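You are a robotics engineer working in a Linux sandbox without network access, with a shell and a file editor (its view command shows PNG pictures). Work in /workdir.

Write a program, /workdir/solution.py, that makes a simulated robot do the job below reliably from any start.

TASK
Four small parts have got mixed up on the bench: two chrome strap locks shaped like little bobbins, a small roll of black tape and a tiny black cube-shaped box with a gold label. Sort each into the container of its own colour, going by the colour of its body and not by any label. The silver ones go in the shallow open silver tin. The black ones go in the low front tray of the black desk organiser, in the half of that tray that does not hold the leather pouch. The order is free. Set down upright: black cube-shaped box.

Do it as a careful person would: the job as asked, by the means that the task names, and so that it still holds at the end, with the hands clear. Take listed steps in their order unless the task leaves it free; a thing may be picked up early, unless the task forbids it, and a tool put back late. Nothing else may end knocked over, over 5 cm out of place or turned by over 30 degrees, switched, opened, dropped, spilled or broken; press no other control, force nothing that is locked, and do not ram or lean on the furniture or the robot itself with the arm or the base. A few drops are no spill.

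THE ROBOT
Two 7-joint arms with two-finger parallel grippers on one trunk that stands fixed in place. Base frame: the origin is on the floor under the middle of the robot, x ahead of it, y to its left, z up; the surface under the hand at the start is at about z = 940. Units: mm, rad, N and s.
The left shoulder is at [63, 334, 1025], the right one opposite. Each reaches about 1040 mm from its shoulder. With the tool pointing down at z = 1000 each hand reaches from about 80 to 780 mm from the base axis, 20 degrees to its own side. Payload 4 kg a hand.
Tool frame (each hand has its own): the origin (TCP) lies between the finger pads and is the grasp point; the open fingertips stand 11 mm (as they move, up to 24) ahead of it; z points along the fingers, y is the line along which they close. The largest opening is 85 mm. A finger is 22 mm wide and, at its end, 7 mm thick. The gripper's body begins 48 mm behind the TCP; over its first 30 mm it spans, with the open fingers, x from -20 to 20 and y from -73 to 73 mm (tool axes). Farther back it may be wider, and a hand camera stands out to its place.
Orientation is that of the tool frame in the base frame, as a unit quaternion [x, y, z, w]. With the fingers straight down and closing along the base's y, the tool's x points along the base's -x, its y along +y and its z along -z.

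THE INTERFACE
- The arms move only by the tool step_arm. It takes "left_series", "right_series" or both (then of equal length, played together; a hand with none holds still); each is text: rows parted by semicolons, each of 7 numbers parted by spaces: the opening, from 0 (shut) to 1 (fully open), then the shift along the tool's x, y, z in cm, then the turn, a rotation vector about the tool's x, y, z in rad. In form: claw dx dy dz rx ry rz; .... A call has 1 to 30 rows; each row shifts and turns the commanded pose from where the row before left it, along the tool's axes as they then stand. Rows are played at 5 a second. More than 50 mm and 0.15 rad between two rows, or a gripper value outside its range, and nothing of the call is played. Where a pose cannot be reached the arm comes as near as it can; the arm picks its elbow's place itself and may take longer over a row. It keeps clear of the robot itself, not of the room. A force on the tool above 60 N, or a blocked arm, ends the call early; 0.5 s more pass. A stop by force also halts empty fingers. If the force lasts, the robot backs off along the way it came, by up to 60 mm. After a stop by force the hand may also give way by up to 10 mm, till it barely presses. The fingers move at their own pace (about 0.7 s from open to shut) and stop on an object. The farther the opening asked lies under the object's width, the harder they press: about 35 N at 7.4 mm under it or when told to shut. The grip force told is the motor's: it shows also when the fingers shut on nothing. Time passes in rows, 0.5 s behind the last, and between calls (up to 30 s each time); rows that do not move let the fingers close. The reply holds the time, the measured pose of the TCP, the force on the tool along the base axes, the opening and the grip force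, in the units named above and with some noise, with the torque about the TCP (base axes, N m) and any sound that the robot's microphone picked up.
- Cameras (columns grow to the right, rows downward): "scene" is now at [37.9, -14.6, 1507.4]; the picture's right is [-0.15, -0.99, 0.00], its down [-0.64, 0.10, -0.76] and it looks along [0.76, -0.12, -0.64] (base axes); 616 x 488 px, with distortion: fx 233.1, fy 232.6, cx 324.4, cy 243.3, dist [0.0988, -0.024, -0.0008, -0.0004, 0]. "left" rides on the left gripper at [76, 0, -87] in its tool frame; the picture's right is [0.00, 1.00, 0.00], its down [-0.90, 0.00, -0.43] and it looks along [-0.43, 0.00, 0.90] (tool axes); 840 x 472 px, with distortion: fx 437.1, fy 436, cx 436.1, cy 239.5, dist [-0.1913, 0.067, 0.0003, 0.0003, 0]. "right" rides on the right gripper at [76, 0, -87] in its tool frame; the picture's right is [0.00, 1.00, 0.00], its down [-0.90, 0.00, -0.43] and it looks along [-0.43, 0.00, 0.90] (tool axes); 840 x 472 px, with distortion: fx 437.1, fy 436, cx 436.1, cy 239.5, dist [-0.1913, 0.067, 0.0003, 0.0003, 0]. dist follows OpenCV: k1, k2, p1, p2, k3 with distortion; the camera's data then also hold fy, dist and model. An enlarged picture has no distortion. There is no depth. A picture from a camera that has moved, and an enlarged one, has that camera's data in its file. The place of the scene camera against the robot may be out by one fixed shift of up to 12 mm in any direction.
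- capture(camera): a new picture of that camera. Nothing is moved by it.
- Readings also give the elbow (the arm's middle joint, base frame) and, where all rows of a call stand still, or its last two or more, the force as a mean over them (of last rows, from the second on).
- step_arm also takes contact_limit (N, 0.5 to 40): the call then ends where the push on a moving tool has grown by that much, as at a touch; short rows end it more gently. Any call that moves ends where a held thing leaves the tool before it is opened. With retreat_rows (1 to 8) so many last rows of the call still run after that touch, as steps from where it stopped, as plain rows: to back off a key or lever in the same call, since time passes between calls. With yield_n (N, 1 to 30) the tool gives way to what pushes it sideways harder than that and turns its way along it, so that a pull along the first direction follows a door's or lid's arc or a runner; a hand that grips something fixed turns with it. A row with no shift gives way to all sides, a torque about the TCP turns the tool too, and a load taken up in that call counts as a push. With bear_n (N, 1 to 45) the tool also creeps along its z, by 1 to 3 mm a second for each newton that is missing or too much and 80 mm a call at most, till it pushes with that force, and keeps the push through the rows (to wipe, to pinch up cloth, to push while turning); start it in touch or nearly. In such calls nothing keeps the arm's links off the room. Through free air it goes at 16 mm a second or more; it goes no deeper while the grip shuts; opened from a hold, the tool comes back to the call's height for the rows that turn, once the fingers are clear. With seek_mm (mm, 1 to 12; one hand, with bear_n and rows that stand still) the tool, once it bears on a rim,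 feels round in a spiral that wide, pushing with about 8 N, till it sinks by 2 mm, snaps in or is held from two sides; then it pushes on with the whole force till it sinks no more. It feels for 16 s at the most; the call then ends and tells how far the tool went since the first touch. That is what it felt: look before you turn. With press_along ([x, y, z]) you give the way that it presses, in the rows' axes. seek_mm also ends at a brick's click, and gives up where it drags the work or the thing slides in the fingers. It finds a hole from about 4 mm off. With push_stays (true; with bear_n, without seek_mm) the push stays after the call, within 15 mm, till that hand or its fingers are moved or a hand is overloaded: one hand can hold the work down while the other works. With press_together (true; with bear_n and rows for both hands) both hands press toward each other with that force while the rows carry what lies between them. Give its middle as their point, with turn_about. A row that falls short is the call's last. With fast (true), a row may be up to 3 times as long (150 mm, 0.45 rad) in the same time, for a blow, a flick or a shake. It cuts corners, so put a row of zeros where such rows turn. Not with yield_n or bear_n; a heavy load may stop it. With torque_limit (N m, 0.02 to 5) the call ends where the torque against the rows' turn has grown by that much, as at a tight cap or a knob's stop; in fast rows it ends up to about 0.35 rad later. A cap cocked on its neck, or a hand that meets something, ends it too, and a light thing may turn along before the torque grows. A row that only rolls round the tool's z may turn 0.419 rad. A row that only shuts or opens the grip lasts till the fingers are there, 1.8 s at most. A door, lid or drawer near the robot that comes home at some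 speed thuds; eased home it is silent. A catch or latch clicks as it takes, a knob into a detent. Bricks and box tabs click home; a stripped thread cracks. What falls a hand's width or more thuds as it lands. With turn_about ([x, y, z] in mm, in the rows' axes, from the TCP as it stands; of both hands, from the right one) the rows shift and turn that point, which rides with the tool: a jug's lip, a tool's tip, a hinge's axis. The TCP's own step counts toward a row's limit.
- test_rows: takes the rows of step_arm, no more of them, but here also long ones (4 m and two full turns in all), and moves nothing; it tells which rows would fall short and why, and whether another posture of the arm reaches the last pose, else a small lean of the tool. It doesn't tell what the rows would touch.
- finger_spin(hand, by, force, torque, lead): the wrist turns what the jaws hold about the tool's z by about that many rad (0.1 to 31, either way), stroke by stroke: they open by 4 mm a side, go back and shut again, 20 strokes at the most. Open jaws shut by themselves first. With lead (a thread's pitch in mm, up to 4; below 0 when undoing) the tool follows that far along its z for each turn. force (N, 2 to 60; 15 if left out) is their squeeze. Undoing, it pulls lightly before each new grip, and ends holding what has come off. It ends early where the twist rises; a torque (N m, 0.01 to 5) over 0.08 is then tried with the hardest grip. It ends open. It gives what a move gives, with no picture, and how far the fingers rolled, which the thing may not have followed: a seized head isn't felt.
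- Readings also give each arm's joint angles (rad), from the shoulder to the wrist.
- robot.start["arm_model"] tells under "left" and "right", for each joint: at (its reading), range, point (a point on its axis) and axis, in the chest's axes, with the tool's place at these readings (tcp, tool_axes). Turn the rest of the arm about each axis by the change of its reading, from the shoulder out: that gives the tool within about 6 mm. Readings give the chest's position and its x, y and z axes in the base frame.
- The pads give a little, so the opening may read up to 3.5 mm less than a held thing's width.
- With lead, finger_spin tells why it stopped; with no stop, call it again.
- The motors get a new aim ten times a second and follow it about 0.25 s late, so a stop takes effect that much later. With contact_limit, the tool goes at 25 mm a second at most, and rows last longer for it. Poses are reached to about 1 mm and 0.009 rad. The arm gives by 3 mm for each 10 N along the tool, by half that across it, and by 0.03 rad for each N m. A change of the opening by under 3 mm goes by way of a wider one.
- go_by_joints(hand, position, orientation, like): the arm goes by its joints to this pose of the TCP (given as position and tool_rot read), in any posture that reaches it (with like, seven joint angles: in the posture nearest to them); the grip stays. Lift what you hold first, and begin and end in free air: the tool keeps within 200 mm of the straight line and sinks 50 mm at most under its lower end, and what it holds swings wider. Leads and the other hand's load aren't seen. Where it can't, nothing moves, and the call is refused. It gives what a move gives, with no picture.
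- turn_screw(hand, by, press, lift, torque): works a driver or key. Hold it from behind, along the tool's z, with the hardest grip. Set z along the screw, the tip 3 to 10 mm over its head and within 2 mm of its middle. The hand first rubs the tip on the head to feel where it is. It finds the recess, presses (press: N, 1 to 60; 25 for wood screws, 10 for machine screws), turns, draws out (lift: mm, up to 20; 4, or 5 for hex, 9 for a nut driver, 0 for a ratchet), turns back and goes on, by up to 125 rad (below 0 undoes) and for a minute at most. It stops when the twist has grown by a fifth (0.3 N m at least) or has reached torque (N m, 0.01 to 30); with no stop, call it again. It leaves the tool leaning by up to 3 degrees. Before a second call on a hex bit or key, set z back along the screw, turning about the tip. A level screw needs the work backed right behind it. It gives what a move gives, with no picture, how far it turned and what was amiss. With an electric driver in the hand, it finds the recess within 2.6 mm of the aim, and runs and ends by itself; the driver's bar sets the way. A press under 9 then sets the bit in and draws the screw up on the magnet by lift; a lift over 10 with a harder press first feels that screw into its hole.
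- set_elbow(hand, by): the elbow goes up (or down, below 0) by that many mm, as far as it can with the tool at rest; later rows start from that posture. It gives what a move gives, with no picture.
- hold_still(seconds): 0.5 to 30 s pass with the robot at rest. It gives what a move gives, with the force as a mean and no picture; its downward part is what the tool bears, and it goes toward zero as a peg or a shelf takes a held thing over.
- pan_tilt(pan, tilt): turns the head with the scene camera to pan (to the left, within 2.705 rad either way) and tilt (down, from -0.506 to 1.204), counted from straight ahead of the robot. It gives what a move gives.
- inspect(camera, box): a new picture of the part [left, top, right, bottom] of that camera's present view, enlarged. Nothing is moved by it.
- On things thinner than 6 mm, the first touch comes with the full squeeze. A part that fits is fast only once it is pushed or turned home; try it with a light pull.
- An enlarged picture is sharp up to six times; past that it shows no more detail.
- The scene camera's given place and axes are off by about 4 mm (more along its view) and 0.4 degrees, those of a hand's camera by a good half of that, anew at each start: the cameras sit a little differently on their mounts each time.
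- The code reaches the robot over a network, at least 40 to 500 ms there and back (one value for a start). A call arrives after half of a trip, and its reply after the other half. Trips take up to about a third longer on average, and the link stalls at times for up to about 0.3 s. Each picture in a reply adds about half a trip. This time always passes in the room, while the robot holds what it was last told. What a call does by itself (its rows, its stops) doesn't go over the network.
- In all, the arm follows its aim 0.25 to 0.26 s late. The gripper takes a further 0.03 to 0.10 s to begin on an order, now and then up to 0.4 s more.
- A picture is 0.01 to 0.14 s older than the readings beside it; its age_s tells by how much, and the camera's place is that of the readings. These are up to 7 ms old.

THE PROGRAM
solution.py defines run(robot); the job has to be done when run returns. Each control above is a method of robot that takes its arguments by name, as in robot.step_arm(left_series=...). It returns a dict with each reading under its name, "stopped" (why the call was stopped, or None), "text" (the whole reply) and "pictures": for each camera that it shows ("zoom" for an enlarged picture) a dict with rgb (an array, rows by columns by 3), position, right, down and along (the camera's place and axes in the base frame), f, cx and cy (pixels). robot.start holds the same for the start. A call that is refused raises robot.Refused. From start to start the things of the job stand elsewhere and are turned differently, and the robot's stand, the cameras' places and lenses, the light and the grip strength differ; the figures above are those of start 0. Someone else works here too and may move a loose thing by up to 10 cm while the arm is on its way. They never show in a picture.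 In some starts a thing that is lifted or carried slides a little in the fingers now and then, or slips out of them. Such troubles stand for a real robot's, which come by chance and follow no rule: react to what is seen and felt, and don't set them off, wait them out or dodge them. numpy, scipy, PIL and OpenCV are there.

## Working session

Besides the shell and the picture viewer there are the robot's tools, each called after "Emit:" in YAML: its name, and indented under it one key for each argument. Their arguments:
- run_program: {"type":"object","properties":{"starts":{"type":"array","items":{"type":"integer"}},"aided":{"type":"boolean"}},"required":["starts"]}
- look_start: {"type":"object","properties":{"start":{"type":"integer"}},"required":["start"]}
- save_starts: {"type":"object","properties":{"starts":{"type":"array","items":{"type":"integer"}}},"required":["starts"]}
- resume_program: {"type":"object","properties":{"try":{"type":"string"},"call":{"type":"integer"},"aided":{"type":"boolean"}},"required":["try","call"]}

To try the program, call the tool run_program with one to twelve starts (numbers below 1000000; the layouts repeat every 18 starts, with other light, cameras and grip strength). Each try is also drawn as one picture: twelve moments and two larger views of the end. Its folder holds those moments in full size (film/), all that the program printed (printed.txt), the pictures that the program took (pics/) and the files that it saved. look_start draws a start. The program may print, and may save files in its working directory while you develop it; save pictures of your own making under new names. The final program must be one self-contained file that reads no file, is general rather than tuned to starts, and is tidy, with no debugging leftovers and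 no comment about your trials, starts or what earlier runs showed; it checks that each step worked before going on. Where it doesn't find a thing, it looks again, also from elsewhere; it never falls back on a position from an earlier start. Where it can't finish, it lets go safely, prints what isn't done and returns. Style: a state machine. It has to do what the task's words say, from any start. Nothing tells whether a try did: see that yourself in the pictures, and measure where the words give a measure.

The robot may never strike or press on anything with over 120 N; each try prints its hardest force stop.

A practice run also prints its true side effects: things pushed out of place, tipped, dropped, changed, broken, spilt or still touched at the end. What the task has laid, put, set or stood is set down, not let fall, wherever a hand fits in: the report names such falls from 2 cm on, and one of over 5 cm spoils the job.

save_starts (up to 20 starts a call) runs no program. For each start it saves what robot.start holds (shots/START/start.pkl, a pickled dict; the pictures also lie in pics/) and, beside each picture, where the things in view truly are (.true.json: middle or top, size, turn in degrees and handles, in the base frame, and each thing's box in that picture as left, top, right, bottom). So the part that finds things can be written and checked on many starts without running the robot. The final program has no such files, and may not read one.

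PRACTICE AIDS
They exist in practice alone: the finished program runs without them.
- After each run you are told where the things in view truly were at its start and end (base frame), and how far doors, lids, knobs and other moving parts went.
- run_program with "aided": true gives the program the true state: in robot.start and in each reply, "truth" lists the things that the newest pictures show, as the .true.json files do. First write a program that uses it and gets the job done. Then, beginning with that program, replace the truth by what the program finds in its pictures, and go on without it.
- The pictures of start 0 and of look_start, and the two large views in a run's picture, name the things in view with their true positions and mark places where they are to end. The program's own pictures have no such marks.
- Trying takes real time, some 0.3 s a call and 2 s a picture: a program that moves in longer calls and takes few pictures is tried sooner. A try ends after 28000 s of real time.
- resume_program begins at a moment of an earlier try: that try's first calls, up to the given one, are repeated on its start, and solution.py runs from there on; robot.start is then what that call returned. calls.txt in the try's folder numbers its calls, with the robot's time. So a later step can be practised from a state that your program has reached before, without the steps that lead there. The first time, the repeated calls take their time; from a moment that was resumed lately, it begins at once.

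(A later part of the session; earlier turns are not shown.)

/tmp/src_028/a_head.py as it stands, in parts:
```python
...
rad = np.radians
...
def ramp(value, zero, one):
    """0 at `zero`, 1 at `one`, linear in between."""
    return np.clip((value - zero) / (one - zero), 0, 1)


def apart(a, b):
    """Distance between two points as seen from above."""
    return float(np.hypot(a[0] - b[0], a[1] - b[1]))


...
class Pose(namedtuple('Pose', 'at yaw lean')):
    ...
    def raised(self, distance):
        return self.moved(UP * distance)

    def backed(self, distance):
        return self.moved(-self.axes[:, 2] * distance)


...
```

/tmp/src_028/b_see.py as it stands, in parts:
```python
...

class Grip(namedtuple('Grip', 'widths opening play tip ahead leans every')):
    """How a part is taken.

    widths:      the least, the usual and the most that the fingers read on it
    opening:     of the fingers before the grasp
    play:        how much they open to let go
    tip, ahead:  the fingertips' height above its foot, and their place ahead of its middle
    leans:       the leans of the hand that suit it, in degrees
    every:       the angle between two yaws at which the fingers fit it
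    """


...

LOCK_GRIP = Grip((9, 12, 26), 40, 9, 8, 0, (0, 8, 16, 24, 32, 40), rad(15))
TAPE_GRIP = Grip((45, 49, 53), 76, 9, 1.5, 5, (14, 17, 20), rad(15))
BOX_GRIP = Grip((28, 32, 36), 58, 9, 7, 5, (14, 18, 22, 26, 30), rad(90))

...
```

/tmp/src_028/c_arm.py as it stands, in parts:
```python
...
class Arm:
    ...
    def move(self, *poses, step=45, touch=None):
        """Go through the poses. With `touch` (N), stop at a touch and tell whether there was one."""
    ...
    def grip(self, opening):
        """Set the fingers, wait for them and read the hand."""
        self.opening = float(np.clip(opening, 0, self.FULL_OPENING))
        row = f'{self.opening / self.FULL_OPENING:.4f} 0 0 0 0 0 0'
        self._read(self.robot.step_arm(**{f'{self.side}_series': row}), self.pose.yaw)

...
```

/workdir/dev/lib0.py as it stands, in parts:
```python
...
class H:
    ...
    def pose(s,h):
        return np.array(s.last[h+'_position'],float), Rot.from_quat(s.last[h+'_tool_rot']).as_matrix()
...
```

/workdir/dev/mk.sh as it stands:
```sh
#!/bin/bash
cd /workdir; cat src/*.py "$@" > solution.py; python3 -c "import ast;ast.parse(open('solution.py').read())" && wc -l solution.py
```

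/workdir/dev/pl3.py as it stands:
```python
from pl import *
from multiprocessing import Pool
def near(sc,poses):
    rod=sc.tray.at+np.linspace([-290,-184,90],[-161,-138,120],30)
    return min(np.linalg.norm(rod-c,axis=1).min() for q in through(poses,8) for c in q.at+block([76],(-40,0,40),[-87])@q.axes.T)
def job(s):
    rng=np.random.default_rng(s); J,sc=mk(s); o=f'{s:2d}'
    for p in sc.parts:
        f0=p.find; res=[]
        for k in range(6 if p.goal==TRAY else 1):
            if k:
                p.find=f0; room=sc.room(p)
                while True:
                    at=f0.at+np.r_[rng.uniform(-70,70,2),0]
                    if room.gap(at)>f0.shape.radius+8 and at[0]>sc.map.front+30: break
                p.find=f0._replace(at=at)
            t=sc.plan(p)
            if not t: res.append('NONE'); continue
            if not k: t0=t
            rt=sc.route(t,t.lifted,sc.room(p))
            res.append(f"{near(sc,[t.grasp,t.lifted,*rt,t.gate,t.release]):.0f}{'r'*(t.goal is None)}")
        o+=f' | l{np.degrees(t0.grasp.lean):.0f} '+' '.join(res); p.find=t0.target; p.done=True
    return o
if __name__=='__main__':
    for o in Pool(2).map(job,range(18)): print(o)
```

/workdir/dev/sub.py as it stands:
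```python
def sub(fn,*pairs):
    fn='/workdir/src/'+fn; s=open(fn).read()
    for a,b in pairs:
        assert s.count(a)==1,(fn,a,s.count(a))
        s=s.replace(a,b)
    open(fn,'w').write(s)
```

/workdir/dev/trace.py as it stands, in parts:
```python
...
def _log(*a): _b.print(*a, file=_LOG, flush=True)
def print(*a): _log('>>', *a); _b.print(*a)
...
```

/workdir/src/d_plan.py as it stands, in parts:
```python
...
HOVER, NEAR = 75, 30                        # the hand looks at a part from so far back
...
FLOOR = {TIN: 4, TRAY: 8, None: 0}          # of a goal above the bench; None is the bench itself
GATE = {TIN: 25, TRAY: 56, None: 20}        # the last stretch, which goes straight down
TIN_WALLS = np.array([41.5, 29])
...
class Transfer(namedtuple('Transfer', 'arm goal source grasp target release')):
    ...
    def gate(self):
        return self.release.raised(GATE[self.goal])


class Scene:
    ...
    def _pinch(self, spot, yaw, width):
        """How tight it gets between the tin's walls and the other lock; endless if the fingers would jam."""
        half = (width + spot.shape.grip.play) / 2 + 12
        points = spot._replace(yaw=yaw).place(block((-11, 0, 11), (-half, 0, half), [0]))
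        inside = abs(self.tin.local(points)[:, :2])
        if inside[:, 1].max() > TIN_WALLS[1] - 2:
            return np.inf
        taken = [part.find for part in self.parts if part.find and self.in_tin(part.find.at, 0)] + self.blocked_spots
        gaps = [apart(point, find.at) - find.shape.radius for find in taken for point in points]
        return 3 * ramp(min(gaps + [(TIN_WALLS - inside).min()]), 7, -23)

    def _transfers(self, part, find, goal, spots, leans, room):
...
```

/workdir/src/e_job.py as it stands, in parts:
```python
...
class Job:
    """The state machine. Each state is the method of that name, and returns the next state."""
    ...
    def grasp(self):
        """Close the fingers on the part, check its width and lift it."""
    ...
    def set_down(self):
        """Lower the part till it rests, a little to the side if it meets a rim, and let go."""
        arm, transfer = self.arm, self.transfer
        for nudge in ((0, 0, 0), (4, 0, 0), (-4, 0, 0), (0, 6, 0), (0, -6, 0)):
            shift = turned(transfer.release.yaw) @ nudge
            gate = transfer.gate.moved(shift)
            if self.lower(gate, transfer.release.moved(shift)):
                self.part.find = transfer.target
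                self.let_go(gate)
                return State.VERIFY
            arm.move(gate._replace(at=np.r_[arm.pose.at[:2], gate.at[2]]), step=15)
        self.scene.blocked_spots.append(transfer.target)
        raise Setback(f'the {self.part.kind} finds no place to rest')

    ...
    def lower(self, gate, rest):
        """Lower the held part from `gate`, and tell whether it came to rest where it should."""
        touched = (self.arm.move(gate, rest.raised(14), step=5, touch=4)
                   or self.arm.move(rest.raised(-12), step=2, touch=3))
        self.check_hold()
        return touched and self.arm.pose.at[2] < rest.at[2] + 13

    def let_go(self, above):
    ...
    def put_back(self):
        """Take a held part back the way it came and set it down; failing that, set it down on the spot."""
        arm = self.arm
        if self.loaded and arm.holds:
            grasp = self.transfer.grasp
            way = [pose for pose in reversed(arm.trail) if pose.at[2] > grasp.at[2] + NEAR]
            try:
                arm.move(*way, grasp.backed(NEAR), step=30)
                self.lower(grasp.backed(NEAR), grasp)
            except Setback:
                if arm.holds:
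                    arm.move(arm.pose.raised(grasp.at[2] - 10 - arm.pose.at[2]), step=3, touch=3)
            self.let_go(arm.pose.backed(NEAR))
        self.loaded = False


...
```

```bash
cd /workdir/dev; ls /tmp/scene*.pkl | wc -l; python3 pl3.py > /tmp/before.txt; python3 - <<'E'
from sub import sub
sub('b_see.py',
("'widths opening play tip ahead leans every'","'widths opening play tip ahead leans every slide'"),
("""    every:       the angle between two yaws at which the fingers fit it
""","""    every:       the angle between two yaws at which the fingers fit it
    slide:       how much higher than planned the hand may stop when it rests, as it may slide in the fingers
"""),
("(0, 8, 16, 24, 32, 40), rad(15))","(0, 8, 16, 24, 32, 40), rad(15), 13)"),
("(14, 17, 20), rad(15))","(14, 17, 20), rad(15), 22)"),
("(14, 18, 22, 26, 30), rad(90))","(14, 18, 22, 26, 30), rad(90), 14)"))
sub('d_plan.py',
("TRAY: 56,","TRAY: 60,"),
("""        return 3 * ramp(min(gaps + [(TIN_WALLS - inside).min()]), 7, -23)
""","""        occupied = max((ramp(apart(spot.at, find.at), 22, 12) for find in taken), default=0)
        return 3 * ramp(min(gaps + [(TIN_WALLS - inside).min()]), 7, -23) + 5 * occupied
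"""))
sub('e_job.py',
("""            arm.move(gate._replace(at=np.r_[arm.pose.at[:2], gate.at[2]]), step=15)
""","""            arm.move(arm.pose.up_to(gate), step=5, touch=15)
"""),
("""        return touched and self.arm.pose.at[2] < rest.at[2] + 13
""","""        return touched and self.arm.pose.at[2] < rest.at[2] + self.transfer.source.shape.grip.slide
"""),
("""        \"\"\"Take a held part back the way it came and set it down; failing that, set it down on the spot.\"\"\"
""","""        \"\"\"Take a held part up and back the way it came, and set it down; failing that, set it down on the spot.\"\"\"
"""),
("""            way = [pose for pose in reversed(arm.trail) if pose.at[2] > grasp.at[2] + NEAR]
            try:
                arm.move(*way, grasp.backed(NEAR), step=30)
                self.lower(grasp.backed(NEAR), grasp)
""","""            way = [pose for pose in reversed(arm.trail) if pose.at[2] > grasp.at[2] + NEAR] + [grasp.backed(NEAR)]
            try:
                arm.move(arm.pose.up_to(way[0]), *way, step=30)
                self.lower(way[-1], grasp)
"""))
sub('a_head.py',
("""    def backed(self, distance):
""","""    def up_to(self, other):
        return self.raised(max(0, other.at[2] - self.at[2]))

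    def backed(self, distance):
"""))
E
python3 pl3.py > /tmp/after.txt; paste -d'\n' /tmp/before.txt /tmp/after.txt; python3 t178.py | tail -5; awk '{ if (length($0)>120) print FILENAME": "FNR }' ../src/*.py
```

```text
20
 0 | l8 141 | l0 153 | l14 52 52 44 52 52 52 | l14 58 43 49 49 49 58
 0 | l8 141 | l0 153 | l14 55 55 48 55 55 55 | l14 61 46 52 52 52 61
 1 | l0 152 | l0 168 | l14 46 39 46 46 53 46 | l18 49 54 49 49 39 58
 1 | l0 152 | l0 168 | l14 49 42 49 49 55 49 | l18 52 57 52 52 42 61
 2 | l8 184 | l16 162 | l14 51 50 51 42 49 44 | l22 44 49 49 43 298r 42
 2 | l8 184 | l16 162 | l14 54 53 54 45 52 47 | l22 47 52 52 47 298r 45
 3 | l0 138 | l0 193 | l17 41 41 35 280r 277r 41 | l22 40 46 53 213r 53 40
 3 | l0 138 | l0 193 | l17 44 43 38 280r 277r 44 | l22 44 49 56 213r 56 44
 4 | l0 163 | l0 182 | l14 53 53 52 52 51 52 | l18 46 46 59 41 54 55
 4 | l0 163 | l0 182 | l14 55 55 54 55 54 55 | l18 50 50 62 44 57 58
 5 | l8 221 | l8 193 | l14 47 47 50 47 47 48 | l14 58 53 44 55 53 43
 5 | l8 221 | l8 193 | l14 50 50 53 50 50 51 | l14 61 56 47 58 56 46
 6 | l16 198 | l16 173 | l17 45 45 44 44 44 45 | l22 41 41 41 300r 41 41
 6 | l16 198 | l16 173 | l17 48 48 47 47 46 48 | l22 44 44 45 300r 45 45
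 7 | l0 175 | l0 142 | l14 49 49 48 48 48 48 | l22 42 265r 246r 54 54 40
 7 | l0 175 | l0 142 | l14 52 52 51 51 51 51 | l22 45 265r 246r 57 57 43
 8 | l0 147 | l0 179 | l14 49 49 49 48 48 48 | l14 54 56 58 53 58 41
 8 | l0 147 | l0 179 | l14 52 52 52 51 51 51 | l14 57 59 61 57 61 44
 9 | l0 300 | l8 283 | l14 50 51 45 51 47 52 | l14 58 44 58 55 58 55
 9 | l0 300 | l8 283 | l14 53 54 47 54 50 54 | l14 61 47 61 58 61 58
10 | l16 144 | l16 193 | l14 48 48 48 36 49 47 | l14 58 58 56 54 54 54
10 | l16 144 | l16 193 | l14 51 51 51 39 51 50 | l14 61 61 59 57 57 57
11 | l8 147 | l8 169 | l14 48 49 48 47 49 48 | l14 53 53 40 41 46 53
11 | l8 147 | l8 169 | l14 51 51 50 50 52 51 | l14 56 56 44 44 49 56
12 | l8 188 | l16 197 | l20 39 40 38 40 40 40 | l22 42 43 43 42 42 41
12 | l8 188 | l16 197 | l20 42 42 41 42 42 42 | l22 45 46 46 45 45 44
13 | l16 172 | l16 134 | l14 50 50 49 51 49 52 | l14 59 57 58 59 58 57
13 | l16 172 | l16 134 | l14 53 53 52 54 52 55 | l14 62 60 61 62 61 60
14 | l0 195 | l8 179 | l14 50 53 51 51 50 51 | l14 58 54 54 46 58 58
14 | l0 195 | l8 179 | l14 53 56 54 54 53 53 | l14 61 57 57 49 61 61
15 | l24 153 | l24 359 | l20 36 38 278r 38 37 38 | l30 41 44 42 42 41 41
15 | l24 153 | l24 359 | l20 39 41 278r 41 39 41 | l30 44 47 45 45 44 45
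16 | l24 183 | l24 302 | l20 39 39 39 38 39 40 | l22 45 45 42 44 44 41
16 | l24 183 | l24 302 | l20 42 42 42 41 42 42 | l22 48 48 45 47 47 44
17 | l8 164 | l8 188 | l14 49 48 49 50 50 48 | l14 54 46 55 54 53 54
17 | l8 164 | l8 188 | l14 52 51 51 53 52 51 | l14 57 49 58 57 56 57
16 []
24 [(4.47, 0, np.float64(-17.0)), (9.38, 0, np.float64(17.0))]
32 [(4.36, -30, np.float64(-17.0)), (4.61, 0, np.float64(-17.0)), (4.81, -15, np.float64(-17.0)), (9.45, -30, np.float64(17.0)), (9.5, 0, np.float64(17.0)), (9.52, -15, np.float64(17.0))]
40 [(4.45, -30, np.float64(-17.0)), (4.87, 0, np.float64(-17.0)), (4.9, -15, np.float64(-17.0)), (9.49, -30, np.float64(17.0)), (9.73, -15, np.float64(17.0)), (9.79, 0, np.float64(17.0))]
[13.96 -7.18 61.88] [-15.01  23.59]
```

```bash
cd /workdir; cat > dev/slid.py <<'E'


# ======== development harness: shallow grasps (not part of the final program)
_grasp0, _run1 = Job.grasp, run
_D = {}
def _grasp(s):
    T = s.transfer
    d = _D.pop(s.scene.parts.index(s.part), 0) if T.goal else 0
    _log('SHALLOW', s.part.kind, d)
    if d: _b.print('shallow', s.part.kind, round(d, 1))
    s.transfer = T._replace(grasp=T.grasp.raised(d))
    try:
        return _grasp0(s)
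    finally:
        if s.transfer: s.transfer = s.transfer._replace(grasp=T.grasp)
Job.grasp = _grasp
def run(robot):
    rng = np.random.default_rng(int(abs(robot.start['right_position'][0]) * 10))
    _D.update({1: rng.uniform(6, 12), 2: rng.uniform(10, 14), 3: rng.uniform(13, 25)})
    _run1(robot)
E
dev/mk.sh dev/trace.py dev/slid.py
```

```text
1384 solution.py
```

Emit:
run_program:
  starts: [169,178,159,156,154,145]

```text
start 169: the program ran to its end; ended at 302 s after 138 calls; force stops 0; side effects: none; picture: runs/040_start169/film.png
truly, at the start (base frame, mm): chrome strap lock middle [413.0, -178.0, 952.0], turned 159.0 degrees; pick tin middle [590.0, -85.0, 950.0], turned 104.0 degrees; chrome strap lock middle [314.0, -318.0, 952.0], turned -79.0 degrees; roll of black tape middle [229.0, -239.0, 949.0], turned 58.0 degrees; organiser front tray top [766.0, 210.0, 944.0], turned 0.0 degrees; black shim box middle [470.0, -270.0, 959.0], turned 0.0 degrees; first string fine tuner middle [431.0, 81.0, 1011.0], turned to -0.0 degrees (shut -900.0, open 900.0); tremolo arm middle [506.0, 122.0, 1040.0], turned to 0.1 degrees (shut 0.0, open -100.0); second string fine tuner middle [420.0, 82.0, 1010.0], turned to -0.0 degrees (shut -900.0, open 900.0); third string fine tuner middle [410.0, 84.0, 1010.0], turned to -0.0 degrees (shut -900.0, open 900.0); fourth string fine tuner middle [399.0, 85.0, 1010.0], turned to -0.0 degrees (shut -900.0, open 900.0); guitar tone knob middle [519.0, 68.0, 1004.0], turned to 300.0 degrees (shut 0.0, open 300.0); fifth string fine tuner middle [389.0, 86.0, 1010.0], turned to -0.0 degrees (shut -900.0, open 900.0); guitar volume knob middle [485.0, 114.0, 1009.0], turned to 0.0 degrees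 (shut 0.0, open 300.0); sixth string fine tuner middle [378.0, 87.0, 1010.0], turned to -0.0 degrees (shut -900.0, open 900.0); seventh string fine tuner middle [368.0, 88.0, 1011.0], turned to -0.0 degrees (shut -900.0, open 900.0)
truly, at the end (base frame, mm): chrome strap lock middle [590.0, -103.0, 956.0], turned 152.0 degrees; pick tin middle [590.0, -85.0, 950.0], turned 104.0 degrees; chrome strap lock middle [584.0, -68.0, 956.0], turned -109.0 degrees; roll of black tape middle [766.0, 246.0, 957.0], turned 62.0 degrees; organiser front tray top [766.0, 210.0, 944.0], turned 0.0 degrees; black shim box middle [766.0, 189.0, 967.0], turned 0.0 degrees; high e string middle [453.0, 441.0, 1055.0], slid to -0.0 (shut 0.0, open 3.0); high b string middle [444.0, 442.0, 1055.0], slid to -0.0 (shut 0.0, open 3.0); third string middle [436.0, 443.0, 1055.0], slid to -0.0 (shut 0.0, open 3.0); fourth string middle [427.0, 443.0, 1055.0], slid to -0.0 (shut 0.0, open 3.0); fifth string middle [418.0, 444.0, 1055.0], slid to -0.0 (shut 0.0, open 3.0); low e string middle [410.0, 444.0, 1055.0], slid to -0.0 (shut 0.0, open 3.0); low b string middle [401.0, 445.0, 1055.0], slid to -0.0 (shut 0.0, open 3.0); electric guitar middle [427.0, 496.0, 1024.0], turned -4.0 degrees; tremolo arm middle [506.0, 122.0, 1040.0], turned to 0.1 degrees (shut 0.0, open -100.0); pickup switch middle [513.0, 142.0, 1014.0], turned to 30.0 degrees (shut -30.0, open 30.0)
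truly, parts that move: first string fine tuner turns from -900 (shut) to 900 (open) degrees: -0 at the start, -0 to -0 on the way, -0 at the end; tremolo arm turns from 0 (shut) to -100 (open) degrees: 0.1 at the start, 0.1 to 0.1 on the way, 0.1 at the end; second string fine tuner turns from -900 (shut) to 900 (open) degrees: -0 at the start, -0 to -0 on the way, -0 at the end; third string fine tuner turns from -900 (shut) to 900 (open) degrees: -0 at the start, -0 to -0 on the way, -0 at the end; fourth string fine tuner turns from -900 (shut) to 900 (open) degrees: -0 at the start, -0 to -0 on the way, -0 at the end; guitar tone knob turns from 0 (shut) to 300 (open) degrees: 300 at the start, 300 to 300 on the way, 300 at the end; fifth string fine tuner turns from -900 (shut) to 900 (open) degrees: -0 at the start, -0 to -0 on the way, -0 at the end; guitar volume knob turns from 0 (shut) to 300 (open) degrees: 0 at the start, 0 to 0 on the way, 0 at the end
shallow strap lock 9.5
Setback in GRASP: the strap lock has slipped out
shallow roll of tape 11.7
shallow box 16.4
Setback in SET_DOWN: the box finds no place to rest
All four parts are in their containers.

start 178: the program ran to its end; ended at 261 s after 132 calls; force stops 0; side effects: none; picture: runs/040_start178/film.png
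truly, at the start (base frame, mm): chrome strap lock middle [346.0, -187.0, 952.0], turned 35.0 degrees; pick tin middle [828.0, -145.0, 950.0], turned -82.0 degrees; chrome strap lock middle [388.0, -321.0, 952.0], turned 41.0 degrees; roll of black tape middle [298.0, -110.0, 949.0], turned -92.0 degrees; black shim box middle [520.0, -220.0, 959.0], turned 0.0 degrees; seventh string fine tuner middle [418.0, 138.0, 1011.0], turned to -0.0 degrees (shut -900.0, open 900.0); sixth string fine tuner middle [428.0, 137.0, 1010.0], turned to -0.0 degrees (shut -900.0, open 900.0); fifth string fine tuner middle [439.0, 136.0, 1010.0], turned to -0.0 degrees (shut -900.0, open 900.0); fourth string fine tuner middle [449.0, 135.0, 1010.0], turned to -0.0 degrees (shut -900.0, open 900.0); third string fine tuner middle [460.0, 134.0, 1010.0], turned to -0.0 degrees (shut -900.0, open 900.0); second string fine tuner middle [470.0, 132.0, 1010.0], turned to -0.0 degrees (shut -900.0, open 900.0); floating bridge middle [451.0, 157.0, 1002.0], turned to 0.0 degrees (shut 0.0, open 11.0); first string fine tuner middle [481.0, 131.0, 1011.0], turned to -0.0 degrees (shut -900.0, open 900.0); strap button middle [443.0, 58.0, 966.0], turned to -0.0 degrees (shut 0.0, open 360.0); pale green cloth middle [342.0, 41.0, 949.0], its own corners [[354.0, 79.0, 945.0], [390.0, 48.0, 965.0], [334.0, -10.0, 943.0], [290.0, 36.0, 946.0]], 98% lying open; ribbed cream cloth middle [449.0, 28.0, 949.0], its own corners [[390.0, 70.0, 956.0], [528.0, 36.0, 947.0], [506.0, -26.0, 945.0], [370.0, 25.0, 946.0]], 92% lying open
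truly, at the end (base frame, mm): chrome strap lock middle [831.0, -159.0, 956.0], turned 45.0 degrees; pick tin middle [828.0, -145.0, 950.0], turned -83.0 degrees; chrome strap lock middle [824.0, -127.0, 956.0], turned 48.0 degrees; roll of black tape middle [815.0, 296.0, 957.0], turned -95.0 degrees; organiser front tray top [816.0, 260.0, 944.0], turned 0.0 degrees; black shim box middle [813.0, 239.0, 967.0], turned 0.0 degrees; electric guitar middle [477.0, 546.0, 1024.0], turned -4.0 degrees; high b string middle [494.0, 492.0, 1055.0], slid to -0.0 (shut 0.0, open 3.0); high e string middle [503.0, 491.0, 1055.0], slid to -0.0 (shut 0.0, open 3.0); third string middle [486.0, 493.0, 1055.0], slid to -0.0 (shut 0.0, open 3.0); fourth string middle [477.0, 493.0, 1055.0], slid to -0.0 (shut 0.0, open 3.0); fifth string middle [468.0, 494.0, 1055.0], slid to -0.0 (shut 0.0, open 3.0); low e string middle [460.0, 494.0, 1055.0], slid to -0.0 (shut 0.0, open 3.0); low b string middle [451.0, 495.0, 1055.0], slid to -0.0 (shut 0.0, open 3.0); tremolo arm middle [556.0, 172.0, 1040.0], turned to 0.1 degrees (shut 0.0, open -100.0); guitar volume knob middle [535.0, 164.0, 1009.0], turned to 0.0 degrees (shut 0.0, open 300.0)
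truly, parts that move: seventh string fine tuner turns from -900 (shut) to 900 (open) degrees: -0 at the start, -0 to -0 on the way, -0 at the end; sixth string fine tuner turns from -900 (shut) to 900 (open) degrees: -0 at the start, -0 to -0 on the way, -0 at the end; fifth string fine tuner turns from -900 (shut) to 900 (open) degrees: -0 at the start, -0 to -0 on the way, -0 at the end; fourth string fine tuner turns from -900 (shut) to 900 (open) degrees: -0 at the start, -0 to -0 on the way, -0 at the end; third string fine tuner turns from -900 (shut) to 900 (open) degrees: -0 at the start, -0 to -0 on the way, -0 at the end; second string fine tuner turns from -900 (shut) to 900 (open) degrees: -0 at the start, -0 to -0 on the way, -0 at the end; floating bridge turns from 0 (shut) to 11 (open) degrees: 0 at the start, 0 to 0 on the way, 0 at the end; first string fine tuner turns from -900 (shut) to 900 (open) degrees: -0 at the start, -0 to -0 on the way, -0 at the end
Setback in GRASP: the strap lock has slipped out
shallow strap lock 7.0
shallow roll of tape 10.4
shallow box 21.4
Setback in SET_DOWN: the box finds no place to rest
All four parts are in their containers.

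start 159: the program ran to its end; ended at 311 s after 149 calls; force stops 0; side effects: none; picture: runs/040_start159/film.png
truly, at the start (base frame, mm): chrome strap lock middle [439.0, -156.0, 952.0], turned 11.0 degrees; pick tin middle [818.0, -269.0, 950.0], turned 103.0 degrees; chrome strap lock middle [471.0, -299.0, 952.0], turned -176.0 degrees; roll of black tape middle [355.0, -359.0, 949.0], turned 20.0 degrees; organiser front tray top [816.0, 210.0, 944.0], turned 0.0 degrees; black shim box middle [520.0, -270.0, 959.0], turned 0.0 degrees; fourth string fine tuner middle [449.0, 85.0, 1010.0], turned to -0.0 degrees (shut -900.0, open 900.0); second string fine tuner middle [470.0, 82.0, 1010.0], turned to -0.0 degrees (shut -900.0, open 900.0); third string fine tuner middle [460.0, 84.0, 1010.0], turned to -0.0 degrees (shut -900.0, open 900.0); first string fine tuner middle [481.0, 81.0, 1011.0], turned to -0.0 degrees (shut -900.0, open 900.0); fifth string fine tuner middle [439.0, 86.0, 1010.0], turned to -0.0 degrees (shut -900.0, open 900.0); sixth string fine tuner middle [428.0, 87.0, 1010.0], turned to -0.0 degrees (shut -900.0, open 900.0); seventh string fine tuner middle [418.0, 88.0, 1011.0], turned to -0.0 degrees (shut -900.0, open 900.0); floating bridge middle [451.0, 107.0, 1002.0], turned to 0.0 degrees (shut 0.0, open 11.0); tremolo arm middle [556.0, 122.0, 1040.0], turned to 0.1 degrees (shut 0.0, open -100.0); guitar volume knob middle [535.0, 114.0, 1009.0], turned to 0.0 degrees (shut 0.0, open 300.0)
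truly, at the end (base frame, mm): chrome strap lock middle [822.0, -288.0, 956.0], turned -3.0 degrees; pick tin middle [818.0, -269.0, 950.0], turned 103.0 degrees; chrome strap lock middle [808.0, -256.0, 952.0], turned -95.0 degrees; roll of black tape middle [814.0, 243.0, 957.0], turned 45.0 degrees; organiser front tray top [816.0, 210.0, 944.0], turned 0.0 degrees; black shim box middle [815.0, 185.0, 967.0], turned -1.0 degrees; third string middle [486.0, 443.0, 1055.0], slid to -0.0 (shut 0.0, open 3.0); high b string middle [494.0, 442.0, 1055.0], slid to -0.0 (shut 0.0, open 3.0); fourth string middle [477.0, 443.0, 1055.0], slid to -0.0 (shut 0.0, open 3.0); high e string middle [503.0, 441.0, 1055.0], slid to -0.0 (shut 0.0, open 3.0); fifth string middle [468.0, 444.0, 1055.0], slid to -0.0 (shut 0.0, open 3.0); low e string middle [460.0, 444.0, 1055.0], slid to -0.0 (shut 0.0, open 3.0); low b string middle [451.0, 445.0, 1055.0], slid to -0.0 (shut 0.0, open 3.0); electric guitar middle [477.0, 496.0, 1024.0], turned -4.0 degrees; rubber work mat middle [494.0, 341.0, 941.0], turned 0.0 degrees; tremolo arm middle [556.0, 122.0, 1040.0], turned to 0.1 degrees (shut 0.0, open -100.0)
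truly, parts that move: fourth string fine tuner turns from -900 (shut) to 900 (open) degrees: -0 at the start, -0 to -0 on the way, -0 at the end; second string fine tuner turns from -900 (shut) to 900 (open) degrees: -0 at the start, -0 to -0 on the way, -0 at the end; third string fine tuner turns from -900 (shut) to 900 (open) degrees: -0 at the start, -0 to -0 on the way, -0 at the end; first string fine tuner turns from -900 (shut) to 900 (open) degrees: -0 at the start, -0 to -0 on the way, -0 at the end; fifth string fine tuner turns from -900 (shut) to 900 (open) degrees: -0 at the start, -0 to -0 on the way, -0 at the end; sixth string fine tuner turns from -900 (shut) to 900 (open) degrees: -0 at the start, -0 to -0 on the way, -0 at the end; seventh string fine tuner turns from -900 (shut) to 900 (open) degrees: -0 at the start, -0 to -0 on the way, -0 at the end; floating bridge turns from 0 (shut) to 11 (open) degrees: 0 at the start, 0 to 0 on the way, 0 at the end
The strap lock is not where it was seen.
Setback in CARRY: stopped in row 7 (right hand): the held thing left the tool; the commanded pose is now the measured one
shallow strap lock 6.3
shallow roll of tape 10.6
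shallow box 15.1
Setback in SET_DOWN: the box finds no place to rest
All four parts are in their containers.

start 156: the program ran to its end; ended at 216 s after 112 calls; force stops 0; side effects: none; picture: runs/040_start156/film.png
truly, at the start (base frame, mm): chrome strap lock middle [302.0, -96.0, 952.0], turned 20.0 degrees; pick tin middle [699.0, -64.0, 950.0], turned 11.0 degrees; chrome strap lock middle [366.0, -86.0, 952.0], turned 25.0 degrees; roll of black tape middle [300.0, -181.0, 949.0], turned -89.0 degrees; black shim box middle [520.0, -220.0, 959.0], turned 0.0 degrees; seventh string fine tuner middle [418.0, 138.0, 1011.0], turned to -0.0 degrees (shut -900.0, open 900.0); sixth string fine tuner middle [428.0, 137.0, 1010.0], turned to -0.0 degrees (shut -900.0, open 900.0); fifth string fine tuner middle [439.0, 136.0, 1010.0], turned to -0.0 degrees (shut -900.0, open 900.0); fourth string fine tuner middle [449.0, 135.0, 1010.0], turned to -0.0 degrees (shut -900.0, open 900.0); third string fine tuner middle [460.0, 134.0, 1010.0], turned to -0.0 degrees (shut -900.0, open 900.0); floating bridge middle [451.0, 157.0, 1002.0], turned to 0.0 degrees (shut 0.0, open 11.0); second string fine tuner middle [470.0, 132.0, 1010.0], turned to -0.0 degrees (shut -900.0, open 900.0); first string fine tuner middle [481.0, 131.0, 1011.0], turned to -0.0 degrees (shut -900.0, open 900.0); black shim box lid middle [520.0, -220.0, 981.0], turned 0.0 degrees; strap button middle [443.0, 58.0, 966.0], turned to -0.0 degrees (shut 0.0, open 360.0); strap button screw middle [443.0, 56.0, 965.0], turned to 0.0 degrees (shut 0.0, open 720.0)
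truly, at the end (base frame, mm): chrome strap lock middle [681.0, -68.0, 956.0], turned 35.0 degrees; pick tin middle [699.0, -64.0, 950.0], turned 11.0 degrees; chrome strap lock middle [717.0, -59.0, 956.0], turned 25.0 degrees; roll of black tape middle [814.0, 299.0, 957.0], turned -89.0 degrees; organiser front tray top [816.0, 260.0, 944.0], turned 0.0 degrees; black shim box middle [816.0, 240.0, 967.0], turned 0.0 degrees; electric guitar middle [477.0, 546.0, 1024.0], turned -4.0 degrees; high b string middle [494.0, 492.0, 1055.0], slid to -0.0 (shut 0.0, open 3.0); third string middle [486.0, 493.0, 1055.0], slid to -0.0 (shut 0.0, open 3.0); high e string middle [503.0, 491.0, 1055.0], slid to -0.0 (shut 0.0, open 3.0); fourth string middle [477.0, 493.0, 1055.0], slid to -0.0 (shut 0.0, open 3.0); fifth string middle [468.0, 494.0, 1055.0], slid to -0.0 (shut 0.0, open 3.0); low e string middle [460.0, 494.0, 1055.0], slid to -0.0 (shut 0.0, open 3.0); low b string middle [451.0, 495.0, 1055.0], slid to -0.0 (shut 0.0, open 3.0); tremolo arm middle [556.0, 172.0, 1040.0], turned to 0.1 degrees (shut 0.0, open -100.0); guitar volume knob middle [535.0, 164.0, 1009.0], turned to 0.0 degrees (shut 0.0, open 300.0)
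truly, parts that move: seventh string fine tuner turns from -900 (shut) to 900 (open) degrees: -0 at the start, -0 to -0 on the way, -0 at the end; sixth string fine tuner turns from -900 (shut) to 900 (open) degrees: -0 at the start, -0 to -0 on the way, -0 at the end; fifth string fine tuner turns from -900 (shut) to 900 (open) degrees: -0 at the start, -0 to -0 on the way, -0 at the end; fourth string fine tuner turns from -900 (shut) to 900 (open) degrees: -0 at the start, -0 to -0 on the way, -0 at the end; third string fine tuner turns from -900 (shut) to 900 (open) degrees: -0 at the start, -0 to -0 on the way, -0 at the end; floating bridge turns from 0 (shut) to 11 (open) degrees: 0 at the start, 0 to 0 on the way, 0 at the end; second string fine tuner turns from -900 (shut) to 900 (open) degrees: -0 at the start, -0 to -0 on the way, -0 at the end; first string fine tuner turns from -900 (shut) to 900 (open) degrees: -0 at the start, -0 to -0 on the way, -0 at the end
shallow strap lock 7.6
shallow roll of tape 11.1
shallow box 18.9
Setback in SET_DOWN: the box finds no place to rest
All four parts are in their containers.

start 154: the program ran to its end; ended at 263 s after 134 calls; force stops 0; side effects: none; picture: runs/040_start154/film.png
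truly, at the start (base frame, mm): chrome strap lock middle [556.0, -17.0, 952.0], turned -10.0 degrees; pick tin middle [706.0, 11.0, 950.0], turned 54.0 degrees; chrome strap lock middle [234.0, -140.0, 952.0], turned 171.0 degrees; roll of black tape middle [316.0, -222.0, 949.0], turned 147.0 degrees; organiser front tray top [766.0, 310.0, 944.0], turned 0.0 degrees; black shim box middle [470.0, -170.0, 959.0], turned 0.0 degrees; seventh string fine tuner middle [368.0, 188.0, 1011.0], turned to -0.0 degrees (shut -900.0, open 900.0); sixth string fine tuner middle [378.0, 187.0, 1010.0], turned to -0.0 degrees (shut -900.0, open 900.0); fifth string fine tuner middle [389.0, 186.0, 1010.0], turned to -0.0 degrees (shut -900.0, open 900.0); fourth string fine tuner middle [399.0, 185.0, 1010.0], turned to -0.0 degrees (shut -900.0, open 900.0); third string fine tuner middle [410.0, 184.0, 1010.0], turned to -0.0 degrees (shut -900.0, open 900.0); second string fine tuner middle [420.0, 182.0, 1010.0], turned to -0.0 degrees (shut -900.0, open 900.0); first string fine tuner middle [431.0, 181.0, 1011.0], turned to -0.0 degrees (shut -900.0, open 900.0); floating bridge middle [401.0, 207.0, 1002.0], turned to 0.0 degrees (shut 0.0, open 11.0); strap button middle [393.0, 108.0, 966.0], turned to -0.0 degrees (shut 0.0, open 360.0); tremolo arm middle [506.0, 222.0, 1040.0], turned to 0.1 degrees (shut 0.0, open -100.0)
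truly, at the end (base frame, mm): chrome strap lock middle [695.0, -3.0, 956.0], turned 80.0 degrees; pick tin middle [706.0, 11.0, 950.0], turned 54.0 degrees; chrome strap lock middle [714.0, 24.0, 956.0], turned 172.0 degrees; roll of black tape middle [765.0, 347.0, 957.0], turned 177.0 degrees; organiser front tray top [766.0, 310.0, 944.0], turned 0.0 degrees; black shim box middle [766.0, 289.0, 967.0], turned 90.0 degrees; tremolo arm middle [506.0, 222.0, 1040.0], turned to 0.1 degrees (shut 0.0, open -100.0); electric guitar middle [427.0, 596.0, 1024.0], turned -4.0 degrees; guitar volume knob middle [485.0, 214.0, 1009.0], turned to 0.0 degrees (shut 0.0, open 300.0); floating bridge middle [401.0, 207.0, 1002.0], turned to 0.0 degrees (shut 0.0, open 11.0); high e string middle [453.0, 541.0, 1055.0], slid to -0.0 (shut 0.0, open 3.0); guitar tone knob middle [519.0, 168.0, 1004.0], turned to 300.0 degrees (shut 0.0, open 300.0); high b string middle [444.0, 542.0, 1055.0], slid to -0.0 (shut 0.0, open 3.0); third string middle [436.0, 543.0, 1055.0], slid to -0.0 (shut 0.0, open 3.0); fourth string middle [427.0, 543.0, 1055.0], slid to -0.0 (shut 0.0, open 3.0); fifth string middle [418.0, 544.0, 1055.0], slid to -0.0 (shut 0.0, open 3.0)
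truly, parts that move: seventh string fine tuner turns from -900 (shut) to 900 (open) degrees: -0 at the start, -0 to -0 on the way, -0 at the end; sixth string fine tuner turns from -900 (shut) to 900 (open) degrees: -0 at the start, -0 to -0 on the way, -0 at the end; fifth string fine tuner turns from -900 (shut) to 900 (open) degrees: -0 at the start, -0 to -0 on the way, -0 at the end; fourth string fine tuner turns from -900 (shut) to 900 (open) degrees: -0 at the start, -0 to -0 on the way, -0 at the end; third string fine tuner turns from -900 (shut) to 900 (open) degrees: -0 at the start, -0 to -0 on the way, -0 at the end; second string fine tuner turns from -900 (shut) to 900 (open) degrees: -0 at the start, -0 to -0 on the way, -0 at the end; first string fine tuner turns from -900 (shut) to 900 (open) degrees: -0 at the start, -0 to -0 on the way, -0 at the end; floating bridge turns from 0 (shut) to 11 (open) degrees: 0 at the start, 0 to 0 on the way, 0 at the end
shallow strap lock 7.8
shallow roll of tape 14.0
Setback in GRASP: the fingers missed the roll of tape
shallow box 20.1
Setback in SET_DOWN: the box finds no place to rest
All four parts are in their containers.

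start 145: the program ran to its end; ended at 226 s after 111 calls; force stops 0; side effects: none; picture: runs/040_start145/film.png
truly, at the start (base frame, mm): chrome strap lock middle [261.0, -125.0, 952.0], turned -92.0 degrees; pick tin middle [521.0, -92.0, 950.0], turned 169.0 degrees; chrome strap lock middle [190.0, -331.0, 952.0], turned 22.0 degrees; roll of black tape middle [332.0, -137.0, 949.0], turned 100.0 degrees; organiser front tray top [716.0, 210.0, 944.0], turned 0.0 degrees; black shim box middle [420.0, -270.0, 959.0], turned 0.0 degrees; first string fine tuner middle [381.0, 81.0, 1011.0], turned to -0.0 degrees (shut -900.0, open 900.0); second string fine tuner middle [370.0, 82.0, 1010.0], turned to -0.0 degrees (shut -900.0, open 900.0); tremolo arm middle [456.0, 122.0, 1040.0], turned to 0.1 degrees (shut 0.0, open -100.0); third string fine tuner middle [360.0, 84.0, 1010.0], turned to -0.0 degrees (shut -900.0, open 900.0); fourth string fine tuner middle [349.0, 85.0, 1010.0], turned to -0.0 degrees (shut -900.0, open 900.0); fifth string fine tuner middle [339.0, 86.0, 1010.0], turned to -0.0 degrees (shut -900.0, open 900.0); sixth string fine tuner middle [328.0, 87.0, 1010.0], turned to -0.0 degrees (shut -900.0, open 900.0); seventh string fine tuner middle [318.0, 88.0, 1011.0], turned to -0.0 degrees (shut -900.0, open 900.0); floating bridge middle [351.0, 107.0, 1002.0], turned to 0.0 degrees (shut 0.0, open 11.0); guitar volume knob middle [435.0, 114.0, 1009.0], turned to 0.0 degrees (shut 0.0, open 300.0)
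truly, at the end (base frame, mm): chrome strap lock middle [505.0, -93.0, 956.0], turned -90.0 degrees; pick tin middle [521.0, -92.0, 950.0], turned 169.0 degrees; chrome strap lock middle [540.0, -95.0, 956.0], turned 30.0 degrees; roll of black tape middle [716.0, 248.0, 957.0], turned 98.0 degrees; organiser front tray top [716.0, 210.0, 944.0], turned 0.0 degrees; black shim box middle [715.0, 189.0, 967.0], turned -1.0 degrees; high e string middle [403.0, 441.0, 1055.0], slid to -0.0 (shut 0.0, open 3.0); high b string middle [394.0, 442.0, 1055.0], slid to -0.0 (shut 0.0, open 3.0); third string middle [386.0, 443.0, 1055.0], slid to -0.0 (shut 0.0, open 3.0); fourth string middle [377.0, 443.0, 1055.0], slid to -0.0 (shut 0.0, open 3.0); fifth string middle [368.0, 444.0, 1055.0], slid to -0.0 (shut 0.0, open 3.0); low e string middle [360.0, 444.0, 1055.0], slid to -0.0 (shut 0.0, open 3.0); low b string middle [351.0, 445.0, 1055.0], slid to -0.0 (shut 0.0, open 3.0); electric guitar middle [377.0, 496.0, 1024.0], turned -4.0 degrees; tremolo arm middle [456.0, 122.0, 1040.0], turned to 0.1 degrees (shut 0.0, open -100.0); pickup switch middle [463.0, 142.0, 1014.0], turned to 30.0 degrees (shut -30.0, open 30.0)
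truly, parts that move: first string fine tuner turns from -900 (shut) to 900 (open) degrees: -0 at the start, -0 to -0 on the way, -0 at the end; second string fine tuner turns from -900 (shut) to 900 (open) degrees: -0 at the start, -0 to -0 on the way, -0 at the end; tremolo arm turns from 0 (shut) to -100 (open) degrees: 0.1 at the start, 0.1 to 0.1 on the way, 0.1 at the end; third string fine tuner turns from -900 (shut) to 900 (open) degrees: -0 at the start, -0 to -0 on the way, -0 at the end; fourth string fine tuner turns from -900 (shut) to 900 (open) degrees: -0 at the start, -0 to -0 on the way, -0 at the end; fifth string fine tuner turns from -900 (shut) to 900 (open) degrees: -0 at the start, -0 to -0 on the way, -0 at the end; sixth string fine tuner turns from -900 (shut) to 900 (open) degrees: -0 at the start, -0 to -0 on the way, -0 at the end; seventh string fine tuner turns from -900 (shut) to 900 (open) degrees: -0 at the start, -0 to -0 on the way, -0 at the end
shallow strap lock 6.1
shallow roll of tape 11.0
shallow box 21.3
Setback in SET_DOWN: the box finds no place to rest
All four parts are in their containers.
```

```bash
cd /workdir; for d in runs/0[2-3]*_start*; do if [ -f $d/solution.py ] && [ $(wc -l < $d/solution.py) -gt 900 ] && ! grep -q "stress harness" $d/solution.py; then echo "$d: $(grep -v 'All four' $d/printed.txt | cut -c1-70 | sed 's/Setback in //; s/stopped in row//' | tr '\n' '|')"; fi; done | grep -v ': $' ; ls -d runs/0[2-3]*_start* | wc -l
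```

```text
runs/021_start0: drop 1 [ 380. -120. 1032.] -> [344.0, -140.0, 948.0] 99 -23.0|drop 2 [ 441. -119. 1025.] -> [450.0, -112.0, 948.0] 99 -47.0|stop 3 the fingers met something|stop 4 the fingers missed the strap lock|
runs/021_start1: stop 1 the fingers missed the strap lock|drop 2 [ 275. -262. 1032.] -> [232.0, -290.0, 948.0] 99 -130.0|drop 3 [ 341. -203. 1026.] -> [332.0, -197.0, 948.0] 99 171.0|
runs/021_start13: drop 1 [ 508.  -24. 1034.] -> [503.0, -25.0, 952.0] 0 -121.0|drop 2 [ 533.  -18. 1035.] -> [529.0, -22.0, 952.0] 0 -124.0|drop 4 [ 458.  -40. 1034.] -> [506.0, -47.0, 948.0] 99 42.0|drop 5 [ 540.  -15. 1027.] -> [589.0, -18.0, 948.0] 99 -133.0|stop 6  5 (right hand): the held thing left the tool; th|
runs/021_start16: drop 1 [ 440. -128. 1033.] -> [496.0, -104.0, 948.0] 99 133.0|drop 3 [ 599. -243. 1034.] -> [601.0, -300.0, 948.0] 99 6.0|stop 4 the fingers missed the strap lock|
runs/021_start4: stop 1 the fingers missed the strap lock|drop 2 [ 429. -140. 1033.] -> [454.0, -148.0, 948.0] 99 -87.0|stop 3 the fingers met something|
runs/021_start6: drop 1 [ 545.  -68. 1034.] -> [540.0, -83.0, 952.0] 0 147.0|drop 2 [ 550.  -68. 1034.] -> [545.0, -66.0, 952.0] 0 163.0|drop 4 [ 550.  -67. 1034.] -> [628.0, -39.0, 948.0] 99 84.0|drop 5 [ 622.  -49. 1027.] -> [686.0, -7.0, 948.0] 99 -74.0|
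runs/021_start9: drop 1 [ 301. -338. 1032.] -> [274.0, -338.0, 948.0] 99 -148.0|drop 2 [ 327. -201. 1026.] -> [381.0, -189.0, 952.0] 0 -34.0|drop 4 [ 299. -176. 1033.] -> [255.0, -251.0, 948.0] 99 157.0|drop 5 [ 294. -217. 1026.] -> [289.0, -204.0, 948.0] 99 160.0|
runs/025_start108: The box does not show in the organiser.|Not done: the box was not seen in the organiser.|
runs/025_start113: APPROACH: the left arm fell short|
runs/025_start114: The box does not show in the organiser.|Not done: the box was not seen in the organiser.|
runs/025_start115: SET_DOWN:  22 (left hand): the held thing lef|
runs/026_start115: The strap lock is not where it was seen.|
runs/026_start118: CARRY:  16 (right hand): the held thing left |
runs/026_start122: The strap lock is not where it was seen.|
runs/026_start123: The strap lock is not where it was seen.|
runs/026_start124: The strap lock is not where it was seen.|The strap lock does not show in the tin.|
runs/026_start125: The strap lock is not where it was seen.|SET_DOWN:  14 (left hand): the held thing lef|Not done: the roll of tape was not seen in the organiser.|
runs/027_start130: The strap lock is not where it was seen.|
runs/027_start131: APPROACH: the left arm fell short|
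runs/028_start135: The strap lock is not where it was seen.|
runs/028_start136: The strap lock is not where it was seen.|The strap lock is not where it was seen.|GRASP: the fingers met something|GRASP: the fingers met something|
runs/028_start139: The strap lock is not where it was seen.|The strap lock does not show in the tin.|
runs/028_start142: GRASP: the fingers missed the strap lock|
runs/029_start149: GRASP: the left arm fell short|
runs/029_start150: CARRY:  7 (right hand): the held thing left t|GRASP: the strap lock has slipped out|CARRY:  11 (right hand): the held thing left |The strap lock is not where it was seen.|
runs/030_start157: CARRY: there is no way within reach|
runs/030_start161: The strap lock is not where it was seen.|
runs/035_start159: 20 745 1037 [0.1]|20 735 1027 [0.1]|20 745 1024 [0.1]|30 745 1041 [0.1]|30 745 1033 [8.6]|
runs/036_start166: The strap lock is not where it was seen.|
runs/036_start168: The strap lock is not where it was seen.|
runs/036_start169: The strap lock is not where it was seen.|SET_DOWN: the roll of tape finds no place to rest|GRASP: the left arm fell short|
runs/036_start170: GRASP: the box has slipped out|
runs/036_start174: The strap lock is not where it was seen.|
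runs/036_start177: The strap lock is not where it was seen.|
runs/036_start178: CARRY:  7 (right hand): the held thing left t|SET_DOWN: the strap lock finds no place to rest|CARRY:  7 (right hand): the held thing left t|
112
```

```bash
cd /workdir; dev/mk.sh; md5sum solution.py; diff dev/final_036.py solution.py; python3 -m pyflakes solution.py 2>&1 | head; grep -nE "open\(|pickle|truth|aided|debug|start [0-9]" solution.py
```

```text
1319 solution.py
e536b42167a62bd374297a19aeda86b5  solution.py
101a102,104
>     def up_to(self, other):
>         return self.raised(max(0, other.at[2] - self.at[2]))
> 
337c340
< class Grip(namedtuple('Grip', 'widths opening play tip ahead leans every')):
---
> class Grip(namedtuple('Grip', 'widths opening play tip ahead leans every slide')):
345a349
>     slide:       how much higher than planned the hand may stop when it rests, as it may slide in the fingers
364,366c368,370
< LOCK_GRIP = Grip((9, 12, 26), 40, 9, 8, 0, (0, 8, 16, 24, 32, 40), rad(15))
< TAPE_GRIP = Grip((45, 49, 53), 76, 9, 1.5, 5, (14, 17, 20), rad(15))
< BOX_GRIP = Grip((28, 32, 36), 58, 9, 7, 5, (14, 18, 22, 26, 30), rad(90))
---
> LOCK_GRIP = Grip((9, 12, 26), 40, 9, 8, 0, (0, 8, 16, 24, 32, 40), rad(15), 13)
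> TAPE_GRIP = Grip((45, 49, 53), 76, 9, 1.5, 5, (14, 17, 20), rad(15), 22)
> BOX_GRIP = Grip((28, 32, 36), 58, 9, 7, 5, (14, 18, 22, 26, 30), rad(90), 14)
703c707
< GATE = {TIN: 25, TRAY: 56, None: 20}        # the last stretch, which goes straight down
---
> GATE = {TIN: 25, TRAY: 60, None: 20}        # the last stretch, which goes straight down
931c935,936
<         return 3 * ramp(min(gaps + [(TIN_WALLS - inside).min()]), 7, -23)
---
>         occupied = max((ramp(apart(spot.at, find.at), 22, 12) for find in taken), default=0)
>         return 3 * ramp(min(gaps + [(TIN_WALLS - inside).min()]), 7, -23) + 5 * occupied
1144c1149
<             arm.move(gate._replace(at=np.r_[arm.pose.at[:2], gate.at[2]]), step=15)
---
>             arm.move(arm.pose.up_to(gate), step=5, touch=15)
1288c1293
<         return touched and self.arm.pose.at[2] < rest.at[2] + 13
---
>         return touched and self.arm.pose.at[2] < rest.at[2] + self.transfer.source.shape.grip.slide
1298c1303
<         """Take a held part back the way it came and set it down; failing that, set it down on the spot."""
---
>         """Take a held part up and back the way it came, and set it down; failing that, set it down on the spot."""
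1302c1307
<             way = [pose for pose in reversed(arm.trail) if pose.at[2] > grasp.at[2] + NEAR]
---
>             way = [pose for pose in reversed(arm.trail) if pose.at[2] > grasp.at[2] + NEAR] + [grasp.backed(NEAR)]
1304,1305c1309,1310
<                 arm.move(*way, grasp.backed(NEAR), step=30)
<                 self.lower(grasp.backed(NEAR), grasp)
---
>                 arm.move(arm.pose.up_to(way[0]), *way, step=30)
>                 self.lower(way[-1], grasp)
python3.13: No module named pyflakes
```

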